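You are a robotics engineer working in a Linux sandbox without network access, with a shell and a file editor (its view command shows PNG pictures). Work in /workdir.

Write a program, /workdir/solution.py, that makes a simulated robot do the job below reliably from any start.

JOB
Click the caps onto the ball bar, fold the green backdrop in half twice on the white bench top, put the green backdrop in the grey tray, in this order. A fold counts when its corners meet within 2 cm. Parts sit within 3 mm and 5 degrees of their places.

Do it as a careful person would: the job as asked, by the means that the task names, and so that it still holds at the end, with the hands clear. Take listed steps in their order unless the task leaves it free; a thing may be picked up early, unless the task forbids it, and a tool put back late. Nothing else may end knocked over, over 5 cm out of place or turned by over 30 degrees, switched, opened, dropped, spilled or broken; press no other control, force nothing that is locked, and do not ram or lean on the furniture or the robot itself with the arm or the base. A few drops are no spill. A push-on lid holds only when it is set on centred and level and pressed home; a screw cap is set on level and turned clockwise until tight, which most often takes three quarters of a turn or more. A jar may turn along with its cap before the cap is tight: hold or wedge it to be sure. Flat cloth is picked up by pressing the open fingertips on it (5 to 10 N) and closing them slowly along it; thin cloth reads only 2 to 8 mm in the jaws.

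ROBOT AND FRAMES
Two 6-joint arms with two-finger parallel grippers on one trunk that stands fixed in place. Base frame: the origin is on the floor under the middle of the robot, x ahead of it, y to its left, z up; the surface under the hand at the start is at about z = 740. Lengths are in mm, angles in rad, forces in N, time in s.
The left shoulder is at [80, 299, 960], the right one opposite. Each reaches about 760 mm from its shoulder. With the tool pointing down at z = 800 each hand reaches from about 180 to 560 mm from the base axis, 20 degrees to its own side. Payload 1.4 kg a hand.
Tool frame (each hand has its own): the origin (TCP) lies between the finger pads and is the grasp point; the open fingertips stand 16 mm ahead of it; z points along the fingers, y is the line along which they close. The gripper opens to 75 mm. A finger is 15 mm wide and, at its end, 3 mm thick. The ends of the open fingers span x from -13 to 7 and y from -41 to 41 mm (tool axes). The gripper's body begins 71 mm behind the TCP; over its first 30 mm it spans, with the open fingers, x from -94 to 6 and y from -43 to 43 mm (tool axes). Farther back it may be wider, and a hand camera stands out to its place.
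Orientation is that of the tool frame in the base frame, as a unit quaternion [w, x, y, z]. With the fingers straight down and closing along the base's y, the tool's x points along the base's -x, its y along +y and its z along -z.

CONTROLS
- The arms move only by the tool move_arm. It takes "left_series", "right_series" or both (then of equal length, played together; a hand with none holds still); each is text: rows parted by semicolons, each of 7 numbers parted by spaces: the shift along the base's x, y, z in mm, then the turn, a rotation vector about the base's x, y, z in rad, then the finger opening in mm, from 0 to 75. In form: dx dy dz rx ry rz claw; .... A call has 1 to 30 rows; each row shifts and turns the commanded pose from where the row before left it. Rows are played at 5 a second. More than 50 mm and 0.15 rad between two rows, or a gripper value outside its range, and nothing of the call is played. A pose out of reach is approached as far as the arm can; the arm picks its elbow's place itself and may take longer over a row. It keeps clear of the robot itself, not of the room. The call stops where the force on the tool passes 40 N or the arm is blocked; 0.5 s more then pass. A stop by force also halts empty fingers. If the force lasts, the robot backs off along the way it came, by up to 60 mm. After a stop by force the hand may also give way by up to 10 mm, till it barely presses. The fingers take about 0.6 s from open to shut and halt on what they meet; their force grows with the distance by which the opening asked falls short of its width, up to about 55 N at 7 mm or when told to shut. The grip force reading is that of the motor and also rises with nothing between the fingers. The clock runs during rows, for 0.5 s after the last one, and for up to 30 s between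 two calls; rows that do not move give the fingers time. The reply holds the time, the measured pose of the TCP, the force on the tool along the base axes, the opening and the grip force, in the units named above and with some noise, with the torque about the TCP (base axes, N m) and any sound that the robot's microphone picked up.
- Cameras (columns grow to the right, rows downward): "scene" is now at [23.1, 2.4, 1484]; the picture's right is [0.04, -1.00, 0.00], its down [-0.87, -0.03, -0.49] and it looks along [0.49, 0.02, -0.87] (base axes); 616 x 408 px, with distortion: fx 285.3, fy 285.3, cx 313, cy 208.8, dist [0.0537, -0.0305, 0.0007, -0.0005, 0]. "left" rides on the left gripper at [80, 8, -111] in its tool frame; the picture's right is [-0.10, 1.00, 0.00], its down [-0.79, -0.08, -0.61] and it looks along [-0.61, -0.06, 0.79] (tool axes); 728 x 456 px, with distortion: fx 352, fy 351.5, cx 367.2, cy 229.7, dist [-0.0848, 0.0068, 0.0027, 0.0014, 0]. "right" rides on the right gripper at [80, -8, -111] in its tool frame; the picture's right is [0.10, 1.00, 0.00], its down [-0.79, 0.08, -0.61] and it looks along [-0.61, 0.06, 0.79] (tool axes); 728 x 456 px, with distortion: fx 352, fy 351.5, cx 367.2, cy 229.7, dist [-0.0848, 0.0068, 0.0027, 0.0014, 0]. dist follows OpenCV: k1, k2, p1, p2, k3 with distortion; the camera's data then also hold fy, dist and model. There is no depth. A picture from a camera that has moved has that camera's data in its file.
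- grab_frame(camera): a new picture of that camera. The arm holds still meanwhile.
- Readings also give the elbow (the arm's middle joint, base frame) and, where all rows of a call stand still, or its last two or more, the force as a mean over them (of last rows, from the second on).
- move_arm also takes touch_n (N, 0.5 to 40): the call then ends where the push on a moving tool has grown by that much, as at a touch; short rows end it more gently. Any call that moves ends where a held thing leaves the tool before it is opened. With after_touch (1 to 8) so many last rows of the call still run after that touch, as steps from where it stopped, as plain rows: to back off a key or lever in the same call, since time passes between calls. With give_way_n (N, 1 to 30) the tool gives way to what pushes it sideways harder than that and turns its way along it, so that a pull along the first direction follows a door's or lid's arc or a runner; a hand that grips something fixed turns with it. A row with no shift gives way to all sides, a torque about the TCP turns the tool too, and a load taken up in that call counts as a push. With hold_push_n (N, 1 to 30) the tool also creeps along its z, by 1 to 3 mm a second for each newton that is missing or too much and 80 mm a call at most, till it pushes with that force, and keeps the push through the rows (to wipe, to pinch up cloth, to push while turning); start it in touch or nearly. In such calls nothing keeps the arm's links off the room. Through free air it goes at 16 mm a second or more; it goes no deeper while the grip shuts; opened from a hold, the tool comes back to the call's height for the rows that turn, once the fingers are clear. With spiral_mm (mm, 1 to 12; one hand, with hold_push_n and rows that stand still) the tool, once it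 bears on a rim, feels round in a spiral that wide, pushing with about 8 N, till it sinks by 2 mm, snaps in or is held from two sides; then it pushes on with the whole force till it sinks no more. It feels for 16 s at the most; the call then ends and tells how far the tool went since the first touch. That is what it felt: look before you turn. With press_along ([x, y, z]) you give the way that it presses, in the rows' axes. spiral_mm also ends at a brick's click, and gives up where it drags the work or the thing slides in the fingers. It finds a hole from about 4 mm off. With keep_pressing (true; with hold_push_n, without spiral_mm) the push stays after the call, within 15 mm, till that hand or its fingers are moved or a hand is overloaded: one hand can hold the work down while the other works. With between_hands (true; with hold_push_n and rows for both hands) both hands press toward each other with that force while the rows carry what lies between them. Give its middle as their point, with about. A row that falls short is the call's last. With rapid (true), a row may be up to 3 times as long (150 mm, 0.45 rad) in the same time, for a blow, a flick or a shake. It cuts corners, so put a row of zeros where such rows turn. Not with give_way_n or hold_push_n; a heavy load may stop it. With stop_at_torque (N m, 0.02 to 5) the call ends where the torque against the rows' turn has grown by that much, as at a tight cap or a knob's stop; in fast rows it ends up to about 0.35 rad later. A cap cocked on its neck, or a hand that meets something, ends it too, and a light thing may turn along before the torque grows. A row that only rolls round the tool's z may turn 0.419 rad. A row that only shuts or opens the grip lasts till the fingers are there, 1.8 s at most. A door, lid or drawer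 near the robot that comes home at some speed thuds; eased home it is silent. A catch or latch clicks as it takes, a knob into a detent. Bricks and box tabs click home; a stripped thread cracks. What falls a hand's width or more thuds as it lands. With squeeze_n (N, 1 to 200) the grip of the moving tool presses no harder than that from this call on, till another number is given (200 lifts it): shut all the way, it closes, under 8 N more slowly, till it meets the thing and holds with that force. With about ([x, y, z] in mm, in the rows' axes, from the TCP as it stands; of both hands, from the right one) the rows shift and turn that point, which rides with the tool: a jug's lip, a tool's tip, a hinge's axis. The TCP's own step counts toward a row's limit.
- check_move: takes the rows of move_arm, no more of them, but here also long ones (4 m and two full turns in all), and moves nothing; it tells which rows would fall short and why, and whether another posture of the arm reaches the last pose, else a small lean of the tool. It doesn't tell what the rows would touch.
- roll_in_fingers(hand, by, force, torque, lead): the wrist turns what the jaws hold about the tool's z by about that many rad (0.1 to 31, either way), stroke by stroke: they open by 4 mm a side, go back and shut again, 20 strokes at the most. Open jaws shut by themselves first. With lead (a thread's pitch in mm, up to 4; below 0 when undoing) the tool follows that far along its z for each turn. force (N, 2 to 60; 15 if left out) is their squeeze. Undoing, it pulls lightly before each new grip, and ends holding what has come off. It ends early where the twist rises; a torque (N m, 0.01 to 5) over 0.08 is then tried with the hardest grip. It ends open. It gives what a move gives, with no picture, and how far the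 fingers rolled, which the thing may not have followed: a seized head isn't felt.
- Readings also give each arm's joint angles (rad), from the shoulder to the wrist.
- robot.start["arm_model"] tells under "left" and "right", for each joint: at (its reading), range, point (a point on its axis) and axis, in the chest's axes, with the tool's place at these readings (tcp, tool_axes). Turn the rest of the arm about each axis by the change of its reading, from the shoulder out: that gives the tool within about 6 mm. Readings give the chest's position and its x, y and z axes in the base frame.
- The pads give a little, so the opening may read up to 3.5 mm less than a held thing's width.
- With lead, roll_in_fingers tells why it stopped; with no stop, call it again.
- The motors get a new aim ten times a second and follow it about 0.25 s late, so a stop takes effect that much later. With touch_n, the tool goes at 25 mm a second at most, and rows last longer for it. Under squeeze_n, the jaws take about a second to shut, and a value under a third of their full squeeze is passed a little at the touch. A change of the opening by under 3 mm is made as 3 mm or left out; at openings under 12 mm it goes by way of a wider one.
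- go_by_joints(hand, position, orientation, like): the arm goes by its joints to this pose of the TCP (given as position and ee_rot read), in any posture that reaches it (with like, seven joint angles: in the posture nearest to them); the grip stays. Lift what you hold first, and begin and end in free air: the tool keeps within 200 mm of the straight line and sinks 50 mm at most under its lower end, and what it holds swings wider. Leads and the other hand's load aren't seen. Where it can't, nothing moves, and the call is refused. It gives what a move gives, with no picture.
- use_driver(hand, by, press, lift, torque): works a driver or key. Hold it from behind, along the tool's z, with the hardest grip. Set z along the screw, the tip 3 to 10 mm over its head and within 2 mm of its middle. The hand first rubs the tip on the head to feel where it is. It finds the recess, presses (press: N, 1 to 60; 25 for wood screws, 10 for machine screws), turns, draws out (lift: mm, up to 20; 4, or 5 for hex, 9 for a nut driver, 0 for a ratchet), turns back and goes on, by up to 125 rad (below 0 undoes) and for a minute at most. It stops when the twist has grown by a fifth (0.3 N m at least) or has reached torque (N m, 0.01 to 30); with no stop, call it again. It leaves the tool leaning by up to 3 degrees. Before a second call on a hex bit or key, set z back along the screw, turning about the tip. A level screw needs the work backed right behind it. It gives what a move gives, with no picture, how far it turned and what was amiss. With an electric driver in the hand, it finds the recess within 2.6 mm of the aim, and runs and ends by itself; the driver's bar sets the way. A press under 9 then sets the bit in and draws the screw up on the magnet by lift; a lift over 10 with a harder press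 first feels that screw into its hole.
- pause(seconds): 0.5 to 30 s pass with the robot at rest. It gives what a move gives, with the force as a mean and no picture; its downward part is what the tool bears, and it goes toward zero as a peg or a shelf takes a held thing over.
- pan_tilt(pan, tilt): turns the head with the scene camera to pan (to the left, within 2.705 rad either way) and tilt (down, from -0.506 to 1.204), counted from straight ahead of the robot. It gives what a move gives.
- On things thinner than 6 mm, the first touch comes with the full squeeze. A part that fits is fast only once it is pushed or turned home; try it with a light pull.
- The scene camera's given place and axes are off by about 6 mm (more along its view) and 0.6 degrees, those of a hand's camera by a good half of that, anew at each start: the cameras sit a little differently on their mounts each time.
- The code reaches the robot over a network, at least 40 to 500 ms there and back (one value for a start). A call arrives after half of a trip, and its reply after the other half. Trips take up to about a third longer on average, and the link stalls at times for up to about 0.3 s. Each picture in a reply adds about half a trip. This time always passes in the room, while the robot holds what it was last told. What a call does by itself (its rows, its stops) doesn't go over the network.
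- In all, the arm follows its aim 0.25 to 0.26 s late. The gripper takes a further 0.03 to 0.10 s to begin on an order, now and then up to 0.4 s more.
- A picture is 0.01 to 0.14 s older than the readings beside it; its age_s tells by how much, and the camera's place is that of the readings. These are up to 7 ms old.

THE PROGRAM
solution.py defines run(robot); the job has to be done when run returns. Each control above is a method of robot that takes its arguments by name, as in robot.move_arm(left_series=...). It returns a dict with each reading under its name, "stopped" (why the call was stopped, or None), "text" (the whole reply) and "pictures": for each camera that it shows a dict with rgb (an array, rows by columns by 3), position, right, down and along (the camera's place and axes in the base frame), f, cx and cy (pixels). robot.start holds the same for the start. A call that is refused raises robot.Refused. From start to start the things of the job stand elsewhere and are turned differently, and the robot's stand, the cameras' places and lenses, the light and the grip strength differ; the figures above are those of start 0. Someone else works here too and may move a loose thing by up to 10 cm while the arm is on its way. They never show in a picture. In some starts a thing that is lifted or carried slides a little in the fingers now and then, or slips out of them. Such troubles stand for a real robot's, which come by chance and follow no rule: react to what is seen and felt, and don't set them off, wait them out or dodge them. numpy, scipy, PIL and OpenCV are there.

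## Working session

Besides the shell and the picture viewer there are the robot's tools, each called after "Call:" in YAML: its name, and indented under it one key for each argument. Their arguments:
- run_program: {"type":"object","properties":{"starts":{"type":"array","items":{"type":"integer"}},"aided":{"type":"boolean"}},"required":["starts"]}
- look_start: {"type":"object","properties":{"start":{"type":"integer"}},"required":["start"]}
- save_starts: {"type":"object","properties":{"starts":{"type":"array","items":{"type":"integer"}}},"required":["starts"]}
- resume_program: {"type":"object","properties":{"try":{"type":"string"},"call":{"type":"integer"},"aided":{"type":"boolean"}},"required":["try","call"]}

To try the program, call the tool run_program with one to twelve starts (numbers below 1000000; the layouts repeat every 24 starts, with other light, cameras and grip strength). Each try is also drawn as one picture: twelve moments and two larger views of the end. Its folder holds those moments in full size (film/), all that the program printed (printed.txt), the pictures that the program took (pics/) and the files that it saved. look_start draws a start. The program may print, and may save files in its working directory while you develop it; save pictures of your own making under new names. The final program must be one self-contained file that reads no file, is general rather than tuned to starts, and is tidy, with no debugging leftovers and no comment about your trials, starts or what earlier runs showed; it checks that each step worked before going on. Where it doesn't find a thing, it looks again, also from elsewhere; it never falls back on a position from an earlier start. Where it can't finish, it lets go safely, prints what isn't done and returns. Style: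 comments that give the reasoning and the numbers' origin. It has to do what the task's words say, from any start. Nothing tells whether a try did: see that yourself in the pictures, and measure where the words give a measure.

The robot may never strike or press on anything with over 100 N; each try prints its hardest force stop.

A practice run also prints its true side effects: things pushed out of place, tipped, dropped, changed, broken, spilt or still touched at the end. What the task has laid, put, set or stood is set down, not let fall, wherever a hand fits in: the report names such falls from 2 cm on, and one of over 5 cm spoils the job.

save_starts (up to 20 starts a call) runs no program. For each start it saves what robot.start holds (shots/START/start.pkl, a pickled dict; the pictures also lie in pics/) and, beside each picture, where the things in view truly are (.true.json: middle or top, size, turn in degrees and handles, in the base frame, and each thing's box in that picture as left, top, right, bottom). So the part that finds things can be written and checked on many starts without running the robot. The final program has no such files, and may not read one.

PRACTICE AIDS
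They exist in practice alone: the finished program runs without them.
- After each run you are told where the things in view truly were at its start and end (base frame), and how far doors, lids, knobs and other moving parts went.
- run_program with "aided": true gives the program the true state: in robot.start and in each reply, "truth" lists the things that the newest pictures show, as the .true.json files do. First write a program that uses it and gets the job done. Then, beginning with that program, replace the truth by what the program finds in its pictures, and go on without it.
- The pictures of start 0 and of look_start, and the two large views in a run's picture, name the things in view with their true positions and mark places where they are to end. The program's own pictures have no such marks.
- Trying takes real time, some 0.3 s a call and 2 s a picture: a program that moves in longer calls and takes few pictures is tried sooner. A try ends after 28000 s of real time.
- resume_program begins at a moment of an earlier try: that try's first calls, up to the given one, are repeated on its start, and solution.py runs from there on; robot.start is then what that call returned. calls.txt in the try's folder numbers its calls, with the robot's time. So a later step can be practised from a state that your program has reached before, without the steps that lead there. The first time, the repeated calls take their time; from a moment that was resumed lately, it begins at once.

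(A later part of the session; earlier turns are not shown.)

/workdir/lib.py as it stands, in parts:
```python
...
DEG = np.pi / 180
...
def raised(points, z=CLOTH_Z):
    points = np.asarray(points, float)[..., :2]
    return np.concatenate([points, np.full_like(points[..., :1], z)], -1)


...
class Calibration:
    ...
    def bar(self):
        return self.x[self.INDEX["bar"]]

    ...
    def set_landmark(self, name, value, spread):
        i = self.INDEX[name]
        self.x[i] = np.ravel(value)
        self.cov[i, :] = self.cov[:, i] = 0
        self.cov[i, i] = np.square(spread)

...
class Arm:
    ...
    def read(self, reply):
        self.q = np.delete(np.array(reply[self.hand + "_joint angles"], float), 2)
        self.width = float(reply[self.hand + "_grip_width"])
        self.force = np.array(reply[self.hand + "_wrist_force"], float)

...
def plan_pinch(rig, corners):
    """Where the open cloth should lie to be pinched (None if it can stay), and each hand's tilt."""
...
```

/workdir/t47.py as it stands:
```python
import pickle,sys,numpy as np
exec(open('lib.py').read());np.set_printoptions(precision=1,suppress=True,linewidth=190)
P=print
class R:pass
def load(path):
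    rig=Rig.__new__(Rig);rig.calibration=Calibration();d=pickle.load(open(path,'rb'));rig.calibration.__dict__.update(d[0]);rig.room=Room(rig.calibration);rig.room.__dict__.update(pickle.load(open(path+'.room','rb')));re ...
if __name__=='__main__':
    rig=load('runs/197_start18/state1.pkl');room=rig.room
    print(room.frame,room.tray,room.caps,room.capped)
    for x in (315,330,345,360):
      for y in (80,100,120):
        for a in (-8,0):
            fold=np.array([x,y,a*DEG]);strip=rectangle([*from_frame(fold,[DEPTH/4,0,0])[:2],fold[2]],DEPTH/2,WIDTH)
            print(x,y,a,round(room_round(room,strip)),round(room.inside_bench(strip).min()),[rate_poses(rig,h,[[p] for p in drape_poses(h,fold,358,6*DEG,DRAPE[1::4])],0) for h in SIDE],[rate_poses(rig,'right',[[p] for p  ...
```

View /tmp/m.png

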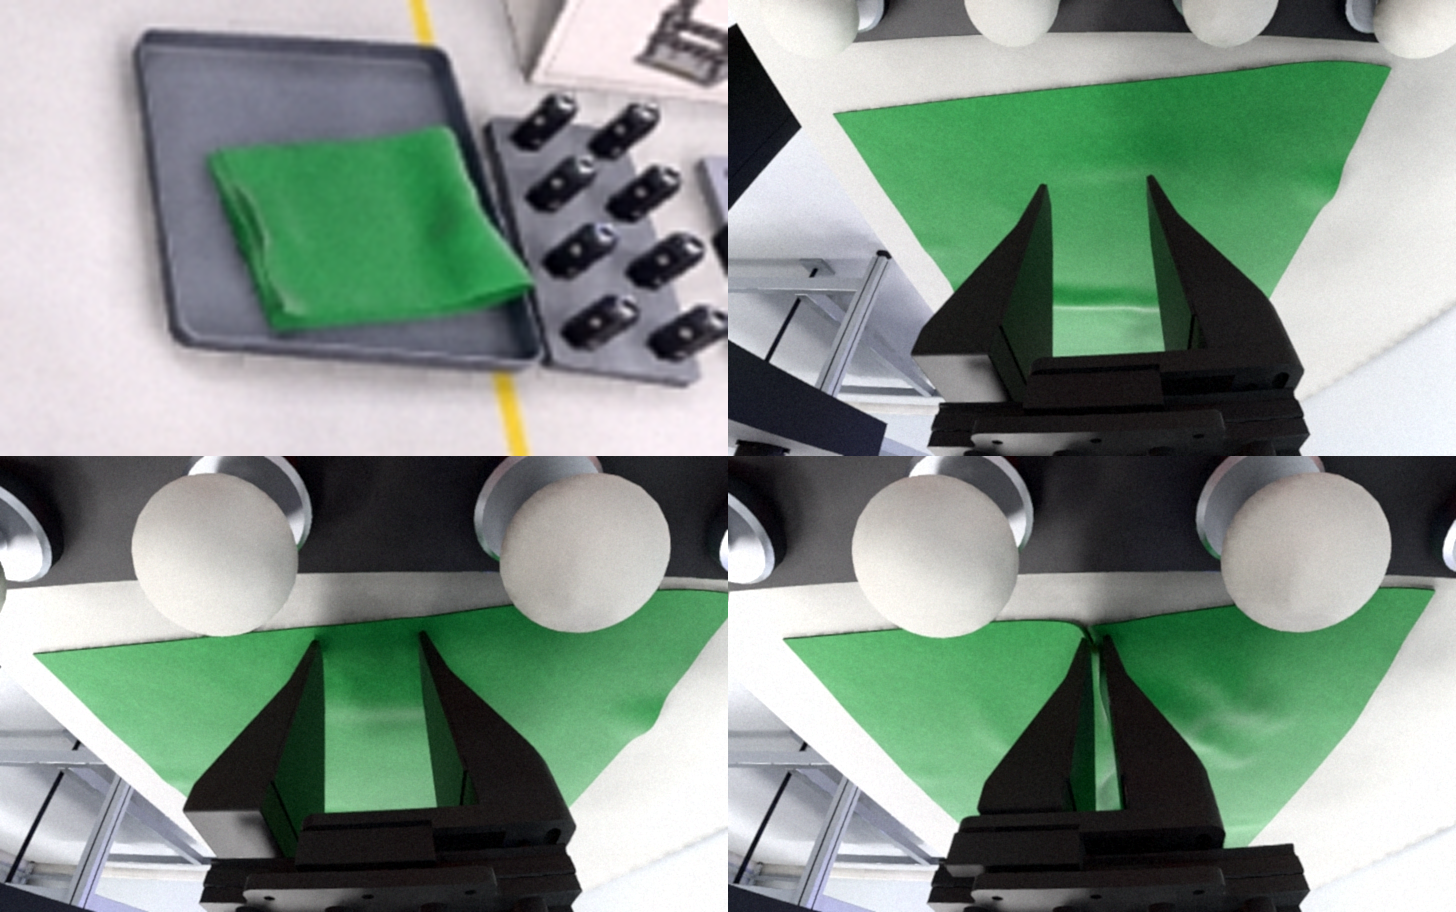

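```bash
cd /workdir; cat > t63.py <<'E'
import glob,re,sys,numpy as np
D={'left':[],'right':[]}
for f in sorted(glob.glob('runs/20[2-9]_start*/log.txt')+glob.glob('runs/21?_start*/log.txt')):
    L=open(f).read().split('\n');first=None;n=0;S=int(f.split('start')[1].split('/')[0])
    for i,l in enumerate(L):
        if l.startswith('  pinched'):
            n+=1
            if first is None:
                pre={x.split()[1]:[float(v) for v in x.split()[2:]] for x in L[i-2:i] if x.startswith('  middle')}
                post={x.split()[1]:[float(v) for v in x.split()[2:]] for x in L[i+1:i+3] if x.startswith('  middle')}
                first=(pre,post,[float(w) for w in re.findall(r'w([\d.]+)',l)])
        if l.startswith('survey') and l.split()[2]=='1' and first:
            m=re.findall(r'\[(-?\d+), (-?\d+), (-?\d+)\]',L[i+1])
            for k,h in enumerate(D):
                if h in first[0] and h in first[1]:D[h].append((*first[0][h],*first[1][h],first[2][k],int(m[k][0]) if n==1 else 99,S%24))
            break
for h in D:
    A=np.array(D[h]);A=A[np.argsort(A[:,0])];print(h,len(A),'mean pre',A[:,0].mean().round(1),'post',np.median(A[:,2]))
    print(' '.join(f"{a[0]:.1f}/{a[1]:.0f}"+(f">>{a[2]:.0f}/{a[3]:.0f}={a[5]:.0f}(L{a[6]:.0f})" if abs(a[5])>3 or a[3]<267 else '') for a in A))
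E
python3 t63.py; for s in runs/208_start*/; do grep "  where" $s/log.txt | sed -n 2p; done
```

```text
left 83 mean pre -0.2 post -0.2
-2.5/298 -2.3/298 -2.1/299 -2.0/298 -1.9/299 -1.8/297 -1.7/298 -1.7/298 -1.6/296 -1.5/298 -1.4/298 -1.4/299 -1.4/296 -1.4/298 -1.3/297 -1.3/298 -1.3/297 -1.3/298 -1.2/298 -1.2/299 -1.2/298 -1.2/298 -1.1/298 -1.1/299 -1.0/299 -1.0/299 -0.9/300>>1/271=99(L20) -0.9/298 -0.8/299 -0.7/301 -0.6/297 -0.6/297 -0.6/298>>9/251=99(L0) -0.6/300 -0.5/298 -0.4/299 -0.3/311 -0.3/300 -0.3/298 -0.3/299 -0.2/296 -0.1/297 -0.1/295>>8/257=99(L8) -0.1/296>>3/265=13(L8) -0.1/298 0.0/292>>1/265=1(L23) 0.0/298 0.1/299 0.1/299 0.1/298 0.1/294>>3/264=14(L8) 0.2/299 0.2/298 0.2/299>>0/270=4(L22) 0.3/298 0.3/300 0.3/297 0.3/299 0.4/297 0.4/298 0.4/298 0.5/300 0.5/299 0.6/297 0.6/300 0.7/299 0.8/297 0.8/298 0.9/300 1.0/297 1.1/297 1.1/299 1.2/298 1.2/300 1.3/297 1.3/298 1.3/298>>1/270=99(L9) 1.3/298 1.8/312 1.8/300 2.0/297 2.3/299 2.3/298
right 83 mean pre -0.3 post 0.0
-2.6/300 -2.5/301 -2.4/301 -2.4/300 -2.2/296>>-2/262=-8(L15) -2.1/302 -2.1/300>>0/272=4(L18) -2.0/301 -1.9/298 -1.8/300>>-2/271=-10(L2) -1.8/301 -1.7/301 -1.6/301 -1.6/302 -1.6/300 -1.6/300 -1.5/300 -1.5/301 -1.5/302 -1.4/301 -1.3/298 -1.2/301 -1.2/301 -1.1/304 -1.1/300 -1.1/302 -0.9/299 -0.8/300 -0.8/299 -0.8/301 -0.8/301 -0.8/299 -0.8/300 -0.7/301 -0.6/302 -0.6/296>>-8/252=99(L9) -0.5/302>>-0/274=99(L8) -0.4/303 -0.4/300 -0.4/299 -0.3/300 -0.3/302>>1/273=99(L0) -0.3/300 -0.2/302 -0.2/302 -0.2/301 -0.2/300 -0.1/301>>-9/256=99(L20) -0.1/303 -0.1/300 0.1/298 0.1/302 0.1/300 0.2/300 0.2/300 0.2/299 0.2/298 0.2/299 0.4/300 0.5/295 0.5/299 0.5/301 0.6/296 0.7/303 0.9/302 0.9/299 1.0/300 1.1/301 1.1/302 1.1/302 1.2/300 1.2/300 1.3/296 1.3/299 1.4/295 1.5/300 1.6/299 1.6/301 1.7/300 1.7/301 1.8/299 2.0/300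 2.1/299
  where [ -79.   77.  -99. -126.   47. -143.   75.   54.]
  where [ -98.   75. -103. -126.   53. -132.   59.   64.]
  where [ -92.   67. -105. -120.   53. -132.   70.   55.]
  where [ -91.   93.  -98. -114.   57. -120.   65.   80.]
  where [ -95.   62.  -97. -129.   59. -136.   67.   58.]
  where [-125.   49.  -82. -157.   67.  -99.   36.   76.]
  where [-117.   46.  -94. -148.   62. -127.   44.   61.]
  where [ -97.   65.  -95. -141.   62. -136.   59.   65.]
  where [-119.   52.  -89. -137.   69. -124.   43.   74.]
  where [-124.   50. -114. -132.   62. -134.   52.   60.]
  where [ -99.   67. -103. -126.   51. -131.   60.   62.]
  where [-111.   46.  -89. -154.   64. -128.   46.   64.]
```

```bash
cd /workdir; cat > t64.py <<'E'
import glob,re,sys,numpy as np
out={}
for f in sorted(glob.glob('runs/20[2-9]_start*/log.txt')):
    L=open(f).read().split('\n');S=int(f.split('start')[1].split('/')[0])
    for i,l in enumerate(L):
        if l.startswith('  pinch plan'):r=[np.array(x.split(),float) for x in re.findall(r'\[([^\]]*)\]',l)]
        if l.startswith('  pinched'):
            post=[L[i+1].split()[2:],L[i+2].split()[2:]];pre=[L[i-2].split()[2:],L[i-1].split()[2:]];pr=[L[i-4],L[i-3]]
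            try:
                for k in(0,1):
                    g=float(pre[k][1])-float(post[k][1]);v=re.findall(r'-?\d+\.\d*',pr[k])
                    out.setdefault((k,6*int(r[2+k].argmax())),[]).append((round(g),S%24,float(v[1]),float(v[2]),float(v[6])))
            except Exception as e:pass
            break
for k,v in sorted(out.items()):
    A=np.array(v);print(k,len(v),'gather',np.bincount(A[:,0].astype(int).clip(24,48))[24:].tolist(),'layouts',sorted(set(A[:,1].astype(int).tolist())) if k[1] else '','mean dy,dz,F',A[:,2:].mean(0).round(1),A[:,2:].std(0).round(1),'\n    big',[x for x in v if x[0]>=30])
E
python3 t64.py
```

```text
(0, 0) 79 gather [0, 0, 14, 20, 25, 14, 5, 0, 0, 0, 0, 0, 0, 0, 0, 0, 0, 0, 0, 0, 0, 0, 0, 1] layouts  mean dy,dz,F [-0.7  0.9 16.1] [1.  1.4 1. ] 
    big [(30, 6, -0.3, -3.2, 13.6), (30, 11, -0.3, -0.3, 15.5), (30, 22, -1.9, 1.1, 16.8), (47, 0, -1.9, 0.7, 14.8), (30, 20, -0.7, 2.2, 17.7), (30, 21, 1.6, -2.4, 13.8)]
(0, 6) 2 gather [1, 0, 0, 0, 0, 0, 0, 0, 0, 0, 0, 0, 0, 0, 1] layouts [8] mean dy,dz,F [-0.2  1.3 16. ] [0.6 0.8 0.7] 
    big [(38, 8, 0.4, 2.1, 16.7)]
(0, 12) 2 gather [0, 0, 0, 0, 0, 0, 1, 0, 1] layouts [8] mean dy,dz,F [ 0.1  1.6 16.4] [0.1 0.2 0.2] 
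    big [(32, 8, 0.0, 1.4, 16.5), (30, 8, 0.2, 1.8, 16.2)]
(1, 0) 48 gather [0, 0, 1, 1, 12, 11, 16, 6, 1] layouts  mean dy,dz,F [ 1.   0.2 15.9] [1.2 1.4 1. ] 
    big [(31, 1, 1.0, -0.5, 14.8), (30, 12, 1.8, 0.0, 15.9), (30, 13, 1.1, 1.3, 15.9), (31, 19, -0.2, 2.4, 15.4), (30, 0, 2.5, 0.9, 14.6), (30, 5, 1.2, 3.3, 16.1), (30, 7, 1.5, -0.6, 16.4), (31, 12, 1.2, -0.3, 14.4), (32, 13, 2.5, 0.0, 17.7), (30, 19, 0.2, 1.0, 16.5), (30, 23, 1.9, -0.4, 16.5), (30, 5, 2.3, 2.1, 16.8), (30, 6, 2.3, -1.2, 15.6), (30, 0, 0.3, 0.5, 16.6), (30, 3, 2.7, 0.2, 16.3), (31, 8, -0.0, -2.6, 15.6), (31, 3, 1.6, 0.1, 15.2), (30, 6, 0.5, -1.1, 15.1), (31, 7, 0.8, 0.4, 14.7), (30, 10, 0.3, 1.6, 17.1), (30, 22, 1.0, 0.2, 15.2), (30, 23, 0.3, 0.4, 16.7), (30, 0, 0.3, 0.9, 16.1)]
(1, 6) 24 gather [0, 1, 1, 5, 7, 8, 0, 1, 0, 0, 0, 0, 0, 0, 0, 0, 0, 0, 0, 0, 0, 0, 1] layouts [2, 9, 11, 14, 15, 18, 20, 21, 22] mean dy,dz,F [ 0.1  0.3 16. ] [1.  1.1 0.9] 
    big [(46, 20, 1.4, 1.1, 16.4), (31, 20, -0.4, 1.5, 16.6)]
(1, 12) 11 gather [0, 3, 0, 3, 1, 2, 0, 0, 0, 0, 1, 0, 0, 0, 0, 0, 0, 0, 0, 0, 1] layouts [4, 9, 14, 15, 21, 22] mean dy,dz,F [-1.   0.6 16.2] [1.6 1.6 0.7] 
    big [(34, 15, -1.3, 0.9, 16.3), (44, 9, 1.6, 0.6, 16.8)]
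```

```bash
cd /workdir; cat > t65.py <<'E'
import json,time,io,contextlib
from t47 import *
rig0=load('runs/197_start18/state1.pkl')
PINCH_TILTS=np.array([0.])
for s in range(24):
    th={t['name']:t for t in json.load(open(f'shots/{s}/pics/000_scene.true.json'))['things']}
    rig=rig0;room=rig.room;bar=th['ball bar']['centre'];cal=rig.calibration
    cal.set_landmark('bar',np.array([bar[0],bar[1],0.]),[1,1,.01]);room.frame=cal.bar.copy()
    t=th['tray'];room.tray=np.array([*t['top'][:2],(t['yaw']+90)*DEG]);c=raised(th['green backdrop']['own_corners'])
    k=np.argmin(c[:,0]-c[:,1]);c=np.roll(c,-k,0)
    f=io.StringIO()
    with contextlib.redirect_stdout(f):
        place,tilts=plan_pinch(rig,c)
    print(s,'drawn' if place is not None else '',f.getvalue().splitlines()[-1][12:])
E
python3 t65.py; grep -l "x" /dev/null; for f in runs/20[4-8]_start*/log.txt; do n=$(grep -c "pinch plan" $f); if [ $n -gt 1 ]; then echo $f $(grep "pinch plan" $f | head -2 | cut -c13-62) $(grep -A1 "^survey [0-9.]* 1 " $f | sed -n 2p | cut -c35-70); fi; done
```

```text
0   [440.   43.8   3. ] [440.   43.8   3. ] [10.   9.   7.9] [10.   9.   7.9]
1   [478.8  12.8   7.8] [478.8  12.8   7.8] [10.   9.   7.9] [10.   9.   7.9]
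2 drawn  [492.2  81.5   8.6] [467.2  81.5   8.6] [10.   9.   7.9] [-10.2  -3.1   3.1] [10.   9.   7.9] [10.   9.   7.9]
3   [440.  134.2   3. ] [440.  134.2   3. ] [10.   9.   7.9] [10.   9.   7.9]
4 drawn  [551.   36.5   4.7] [501.   21.5   4.7] [10.   9.   7.9] [-36.2 -30.3 -25.3] [10.   9.   7.9] [10.   9.   7.9]
5   [439.   29.5  12.6] [439.   29.5  12.6] [10.   9.   7.9] [10.   9.   7.9]
6   [433.2  22.5   7.9] [433.2  22.5   7.9] [10.   9.   7.9] [10.   9.   7.9]
7 drawn  [534.   25.8   2.7] [509.   25.7   2.7] [10.   9.   7.9] [-12.1  -5.5   0.2] [10.   9.   7.9] [10.   9.   7.9]
8 drawn  [544.  -51.5   5.2] [519.  -51.5   5.2] [10.   9.   7.9] [-4.3 -2.6 -2.1] [10.   9.   7.9] [10.   9.   7.9]
9 drawn  [524.2  83.5   9. ] [474.2  68.5   9. ] [10.   9.   7.9] [-40.5 -34.2 -28.8] [10.   9.   7.9] [10.   9.   7.9]
10   [444.   20.2   4.7] [444.   20.2   4.7] [10.   9.   7.9] [10.   9.   7.9]
11 drawn  [582.2  -9.8   7.7] [519.8  -9.7   3.8] [-3.7  6.7  7.9] [-57.3 -55.3 -54.3] [10.   9.   7.9] [10.   9.   7.9]
12   [441.2  64.5   3.7] [441.2  64.5   3.7] [10.   9.   7.9] [10.   9.   7.9]
13   [499.   42.2   2.7] [499.   42.2   2.7] [10.   9.   7.9] [10.   9.   7.9]
14 drawn  [552.2  62.5   9. ] [477.2  62.5   9. ] [10.   9.   7.9] [-56.8 -51.9 -47.9] [10.   9.   7.9] [10.   9.   7.9]
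15 drawn  [533.2  33.5   4. ] [508.2  33.5   2. ] [10.   9.   7.9] [-17.  -10.7  -5.2] [10.   9.   7.9] [10.   9.   7.9]
16   [504.2  83.8   3.1] [504.2  83.8   3.1] [10.   9.   7.9] [-10.3  -0.8   7.9]
17   [438.8  60.5   6.1] [438.8  60.5   6.1] [10.   9.   7.9] [10.   9.   7.9]
18 drawn  [543.8 104.5   5.5] [468.8 104.5   2.8] [10.   9.   7.9] [-59.9 -51.5 -43.9] [10.   9.   7.9] [10.   9.   7.9]
19   [486.2  22.5  14.3] [486.2  22.5  14.3] [10.   9.   7.9] [7.7 9.  7.9]
20 drawn  [529.   21.5   7.7] [504.   21.5   5.4] [10.   9.   7.9] [-17.  -12.9  -9.7] [10.   9.   7.9] [10.   9.   7.9]
21 drawn  [548.2  81.5  -0.4] [498.2  66.5  -0.4] [10.   9.   7.9] [-41.1 -30.9 -21.4] [10.   9.   7.9] [10.   9.   7.9]
22 drawn  [540.2  38.5   2.8] [502.8  38.5   2.8] [10.   9.   7.9] [-22.7 -15.6  -9.5] [10.   9.   7.9] [10.   9.   7.9]
23   [485.2  36.5   8.3] [485.2  36.5   8.3] [10.   9.   7.9] [10.   9.   7.9]
runs/204_start57/log.txt [520. 85.7 9.4] [482.5 74.4 9.4] [10. 9. [491.3 81.6 10. ] [491.3 81.6 10. ] [10. 9. [0, -3, 2] [1, 1, 1] top 747.0
runs/204_start62/log.txt [550.5 63.5 9.4] [500.5 48.5 4.7] [10. 9. [511.9 56.4 5.3] [511.9 56.4 5.3] [10. 9. [0, -2, 2] [0, 1, 2] top 746.0
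runs/204_start66/log.txt [543.4 104.8 5.5] [468.4 104.8 2.7] [10. 9. [480.4 104.7 2.7] [480.4 104.7 2.7] [10. 9. 2, -2, 2] [3, 2, 1] top 750.0
runs/204_start68/log.txt [528.5 23.6 7.9] [503.5 23.6 7.9] [10. 9. [513.4 24.3 7.4] [513.4 24.3 7.4] [10. 9. [2, -2, 2] [1, 5, 2] top 750.0
runs/204_start70/log.txt [539.6 39.5 3. ] [514.6 39.5 3. ] [10. 9. [524.7 41.6 2.7] [524.7 41.6 2.7] [10. 9. [1, -3, 2] [1, 2, 2] top 748.0
runs/205_start76/log.txt [547.9 35.7 5. ] [497.9 20.7 5. ] [10. 9. [507.3 29.8 6.6] [507.3 29.8 6.6] [10. 9. [1, -3, 2] [0, 1, 2] top 747.0
runs/205_start81/log.txt [522.9 85. 9.2] [485.4 73.7 9.2] [10. 9. [494.8 80.5 10. ] [494.8 80.5 10. ] [10. 9. [1, -1, 2] [4, 5, 1] top 750.0
runs/205_start83/log.txt [580.3 -9.4 7.7] [517.8 -9.4 7.7] [-10.6 - [526.6 -10.1 7.8] [526.6 -10.1 7.8] [10. 9. [1, -3, 2] [1, 1, 2] top 747.0
runs/206_start86/log.txt [551.5 64.1 9.3] [501.5 49.1 4.6] [10. 9. [511.9 55.6 5.1] [511.9 55.6 5.1] [10. 9. [0, -3, 2] [1, 2, 2] top 745.0
runs/206_start90/log.txt [540.6 106.1 5.9] [465.6 106.1 0. ] [10. 9. [476.1 112.6 0.6] [476.1 112.6 0.6] [10. 9. 1, -2, 2] [3, 2, 1] top 751.0
runs/206_start92/log.txt [527.8 22. 7.8] [502.8 22. 7.8] [10. 9. [514. 23.2 7.2] [514. 23.2 7.2] [10. 9. [0, -3, 2] [1, 2, 1] top 746.0
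runs/206_start94/log.txt [537.4 38.6 3. ] [512.4 38.6 3. ] [10. 9. [522.2 40.4 2.3] [522.2 40.4 2.3] [10. 9. [1, -2, 2] [1, 2, 1] top 746.0
runs/207_start100/log.txt [547.8 34.2 4.8] [510.3 23. 2.4] [10. 9. [519.4 32.5 3.4] [519.4 32.5 3.4] [10. 9. [-1, -2, 2] [0, 2, 2] top 746.0
runs/207_start104/log.txt [541.5 -51.2 5.1] [541.5 -51.2 5.1] [-3.6 7. [543.2 -47.6 2.6] [543.2 -47.6 2.6] [-8.5 1. [16, -5, 1] [-1, -1, 2] top 754.0
runs/207_start105/log.txt [522.8 84. 9.1] [485.3 72.8 9.1] [10. 9. [493.3 76.6 8.5] [493.3 76.6 8.5] [10. 9. [0, -2, 2] [0, 2, 1] top 746.0
runs/207_start107/log.txt [579.8 -9.7 7.8] [517.3 -9.7 7.8] [-9.8 0. [525.4 -8. 8.1] [525.4 -8. 8.1] [10. 9. [0, -2, 2] [1, 2, 1] top 747.0
runs/207_start114/log.txt [540.6 107.1 5.9] [465.6 107.1 3. ] [10. 9. [539. 110.6 5.7] [464. 110.6 0. ] [10. 9. 1, -2, 2] [4, 4, 1] top 750.0
runs/207_start96/log.txt [436.6 43.4 3.3] [436.6 43.4 3.3] [10. 9. [442.6 46.8 1.7] [442.6 46.8 1.7] [10. 9. [-27, 10, 2] [0, 13, 2] top 753.0
runs/208_start140/log.txt [527.8 23.4 7.8] [502.8 23.4 7.8] [10. 9. [511.4 23.9 7.6] [511.4 23.9 7.6] [10. 9. [0, -3, 2] [1, 1, 1] top 746.0
runs/208_start141/log.txt [543.8 83.2 -0.4] [518.8 75.7 -0.4] [10. 9. [527. 83.4 0. ] [527. 83.4 0. ] [10. 9. [0, -3, 2] [1, 2, 1] top 747.0
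runs/208_start142/log.txt [536.1 38.9 2.9] [511.1 38.9 2.9] [10. 9. [519. 40.8 2.6] [519. 40.8 2.6] [10. 9. [1, -3, 2] [0, 1, 2] top 748.0
```

```bash
cd /workdir; cat > t66.py <<'E'
import glob,re,sys,numpy as np
rows=[]
for f in sorted(glob.glob('runs/20[7-9]_start*/log.txt')+glob.glob('runs/21?_start*/log.txt')):
    L=open(f).read().split('\n');n=f.split('/')[1]
    try:
        i=[k for k,l in enumerate(L) if l.startswith('  slung')][0]
    except IndexError: continue
    w=np.array([l for l in L[:i] if l.startswith('  where')][-1].split('[')[1].strip(']').split(),float).reshape(4,2)
    yaw=np.degrees(np.arctan2(*((w[2]+w[3]-w[0]-w[1])[::-1])))
    b=np.array(re.findall(r'\[(-?\d+), (-?\d+), (-?\d+)\]',L[i]),int)[1:]
    if '207' in n:
        r=[l for l in L[i:i+3] if 'RES' in l];t=int(r[0].split()[1][1:3]) if 'infeas' not in r[0] else 25
        r=[l for l in r if 'infeas' not in l][0];d=[int(x) for x in r.split('D [')[1].split(']')[0].split(',')]
    else:
        t=55;e=np.array(re.findall(r'\[(-?\d+), (-?\d+), (-?\d+)\]',[l for l in L[i:] if 'Tdown' in l][0]),int)[1:];d=[*(e-b)[:,1].tolist(),int((e-b)[0,0])]
    rows.append((round((w[1,0]+w[2,0])/2),round((w[1,1]+w[2,1])/2),round(yaw),t,b[:,1].tolist(),d,L[i].split()[1],n))
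for r in sorted(rows):print(*r)
E
python3 t66.py
```

```text
-180 209 3 55 [-6, 2, -3] [0, 0, 0, 0] w6.9 208_start142
-169 227 4 25 [6, 13, -4] [-1, 1, 0, 2] w8.5 207_start118
-140 212 3 25 [-8, -2, -2] [-15, -13, -11, 4] w5.1 207_start114
-98 217 -2 35 [-5, -1, -3] [-15, -8, -1, 0] w8.4 207_start99
-96 203 -8 25 [-4, 8, -8] [-2, -4, -2, -1] w6.4 207_start98
-94 186 -2 55 [-3, 12, -4] [2, 0, 0, 4] w8.5 208_start123
-94 220 -22 55 [-4, 3, -4] [-3, 0, 1, 5] w8.6 208_start141
-94 251 -8 55 [-8, 2, -5] [1, -1, 1, 3] w8.5 208_start127
-76 192 -3 50 [-8, 0, -3] [2, 0, 0, -1] w5.9 207_start100
-74 228 -1 55 [-2, 11, -3] [5, 1, -1, 2] w9.9 208_start140
-74 231 -9 65 [-6, 0, -3] [5, 1, 0, 2] w7.6 207_start107
-48 242 -7 50 [-3, 2, -4] [-6, -1, 0, 3] w8.3 207_start97
-36 216 11 55 [-6, 1, -3] [-3, 0, 0, 0] w8.4 208_start130
-30 242 -7 55 [-15, -7, -4] [-6, -3, 2, 1] w7.8 208_start121
-26 243 -11 55 [-1, 16, -9] [-4, -8, -11, 0] w7.6 208_start104
-22 208 -5 35 [-6, -3, -2] [-6, -4, -1, 1] w3.4 207_start105
-19 244 -9 65 [-1, 14, -7] [8, 3, 5, -3] w8.2 207_start104
-6 252 -8 55 [-3, 0, -2] [-1, 0, -1, 2] w8.2 208_start143
62 226 -3 55 [-1, 8, -3] [-1, -2, -1, 3] w8.4 208_start96
64 226 -12 55 [-11, -3, -3] [-5, -3, 0, 3] w5.9 208_start125
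68 240 -9 65 [-6, -1, -3] [-9, -5, -7, 0] w8.6 207_start101
72 204 -7 35 [9, 5, 9] [-5, -7, -4, -1] w7.8 207_start96
82 239 -3 35 [-3, 1, -2] [-5, -2, -3, 1] w8.6 207_start102
94 222 2 55 [-2, 6, -3] [-8, -6, -1, -1] w8.2 208_start126
```

```bash
cd /workdir; cat > t67.py <<'E'
import glob,re,sys,numpy as np
rows=[]
tri=lambda l:np.array(re.findall(r'\[(-?\d+), (-?\d+), (-?\d+)\]',l),int)[1:]
for f in sorted(glob.glob('runs/20[3-9]_start*/log.txt')+glob.glob('runs/21?_start*/log.txt')):
    L=open(f).read().split('\n');n=f.split('/')[1];run=int(n[:3])
    try:
        i=[k for k,l in enumerate(L) if l.startswith('  slung')][0]
        h=[l for l in L[:i] if l.startswith('  hooked')][-1];w=float(re.search(r' w([\d.]+)',h)[1]);lean=int(re.search(r'L(\d+)',h)[1])
        bite=float([l for l in L[:L.index(h)] if l.startswith('  bite')][-1].split()[1])
        t=[l for l in L[:i] if l.startswith('  turn')][-1];ty=int(re.search(r' y(-?\d+)',t)[1])
        a=tri([l for l in L[:i] if l.startswith('  true3') and 'MAX' in l][-1]);b=tri([l for l in L[:i] if l.startswith('  true0')][-1]);s=tri(L[i])
        if abs(b[2,0])>6:continue
        rows.append((run,w,lean,bite,ty,*a[:2,1],*b[:2,1],s[0,1]-b[0,1],b[0,0],b[1,0]))
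    except Exception as e:continue
A=np.array(rows);np.set_printoptions(precision=1,suppress=True,linewidth=200)
print('run w lean bite ty | c1,c2 laid | c1,c2 stroked | hook d | x1 x2')
for runs in((203,),(204,205,206,207),(208,)):
    for lo,hi in((0,3.35),(3.35,5),(5,9)):
        B=A[np.isin(A[:,0],runs)&(A[:,1]>lo)&(A[:,1]<=hi)]
        if len(B):print(runs,lo,hi,len(B),B[:,1:].mean(0),B[:,5:].std(0),'\n     ',' '.join(f'{int(r[7])}/{int(r[8])}' for r in B))
E
python3 t67.py
```

```text
run w lean bite ty | c1,c2 laid | c1,c2 stroked | hook d | x1 x2
(203,) 3.35 5 7 [   3.8    0.6   40.4 -232.7    1.4   11.4    3.7   12.    -0.3    0.4    0. ] [4.1 9.7 4.3 9.5 2.5 4.8 5.3] 
      -1/2 7/16 6/15 4/18 1/7 11/28 -2/-2
(203,) 5 9 4 [   5.7    3.    40.2 -236.8   -7.5    4.2   -3.5    3.5   -1.8    1.2   -3.5] [9.2 6.  3.6 6.3 0.8 4.3 9.8] 
      -4/12 -4/1 2/6 -8/-5
(204, 205, 206, 207) 0 3.35 1 [   3.1    0.    40.5 -239.    -8.    -2.    -8.     0.     0.     4.     5. ] [0. 0. 0. 0. 0. 0. 0.] 
      -8/0
(204, 205, 206, 207) 3.35 5 26 [   4.     2.3   40.3 -239.7   -5.3    2.1   -3.8    2.2   -1.2    1.4    1.3] [4.2 4.7 4.7 4.6 1.3 3.5 3.3] 
      -1/5 -11/0 1/12 1/2 -9/0 -9/-2 5/8 -1/7 -4/-3 -7/1 -7/-3 0/6 -6/-2 -9/-2 -2/8 1/1 -7/0 -6/1 3/6 -11/-2 -8/-3 -4/-1 -7/-1 -4/-1 6/12 -3/8
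(204, 205, 206, 207) 5 9 18 [   6.     1.3   40.3 -242.4   -3.8    2.    -2.5    2.3   -1.     0.5    0.7] [4.5 4.7 4.4 5.  0.9 2.6 2.4] 
      -9/-5 -2/9 -7/6 -2/2 0/2 -10/-4 -4/-2 3/9 -4/-1 2/3 5/14 7/9 -6/0 -3/0 -4/-3 -4/0 -3/3 -4/0
(208,) 0 3.35 1 [   3.     8.    41.1 -221.    -6.    11.    -3.    11.     0.     4.     5. ] [0. 0. 0. 0. 0. 0. 0.] 
      -3/11
(208,) 3.35 5 7 [   4.     0.    40.5 -235.4   -5.3    4.4   -4.     5.    -0.1    2.4    1.1] [2.5 3.2 2.6 3.6 0.3 3.8 3.5] 
      -2/6 -8/2 -6/2 -1/12 -4/3 -6/2 -1/8
(208,) 5 9 3 [   5.9    0.    40.1 -244.3   -5.3   -3.    -6.    -3.    -3.7   -2.3   -3. ] [2.5 2.4 2.9 2.4 2.1 3.9 4.3] 
      -9/-6 -7/-3 -2/0
```

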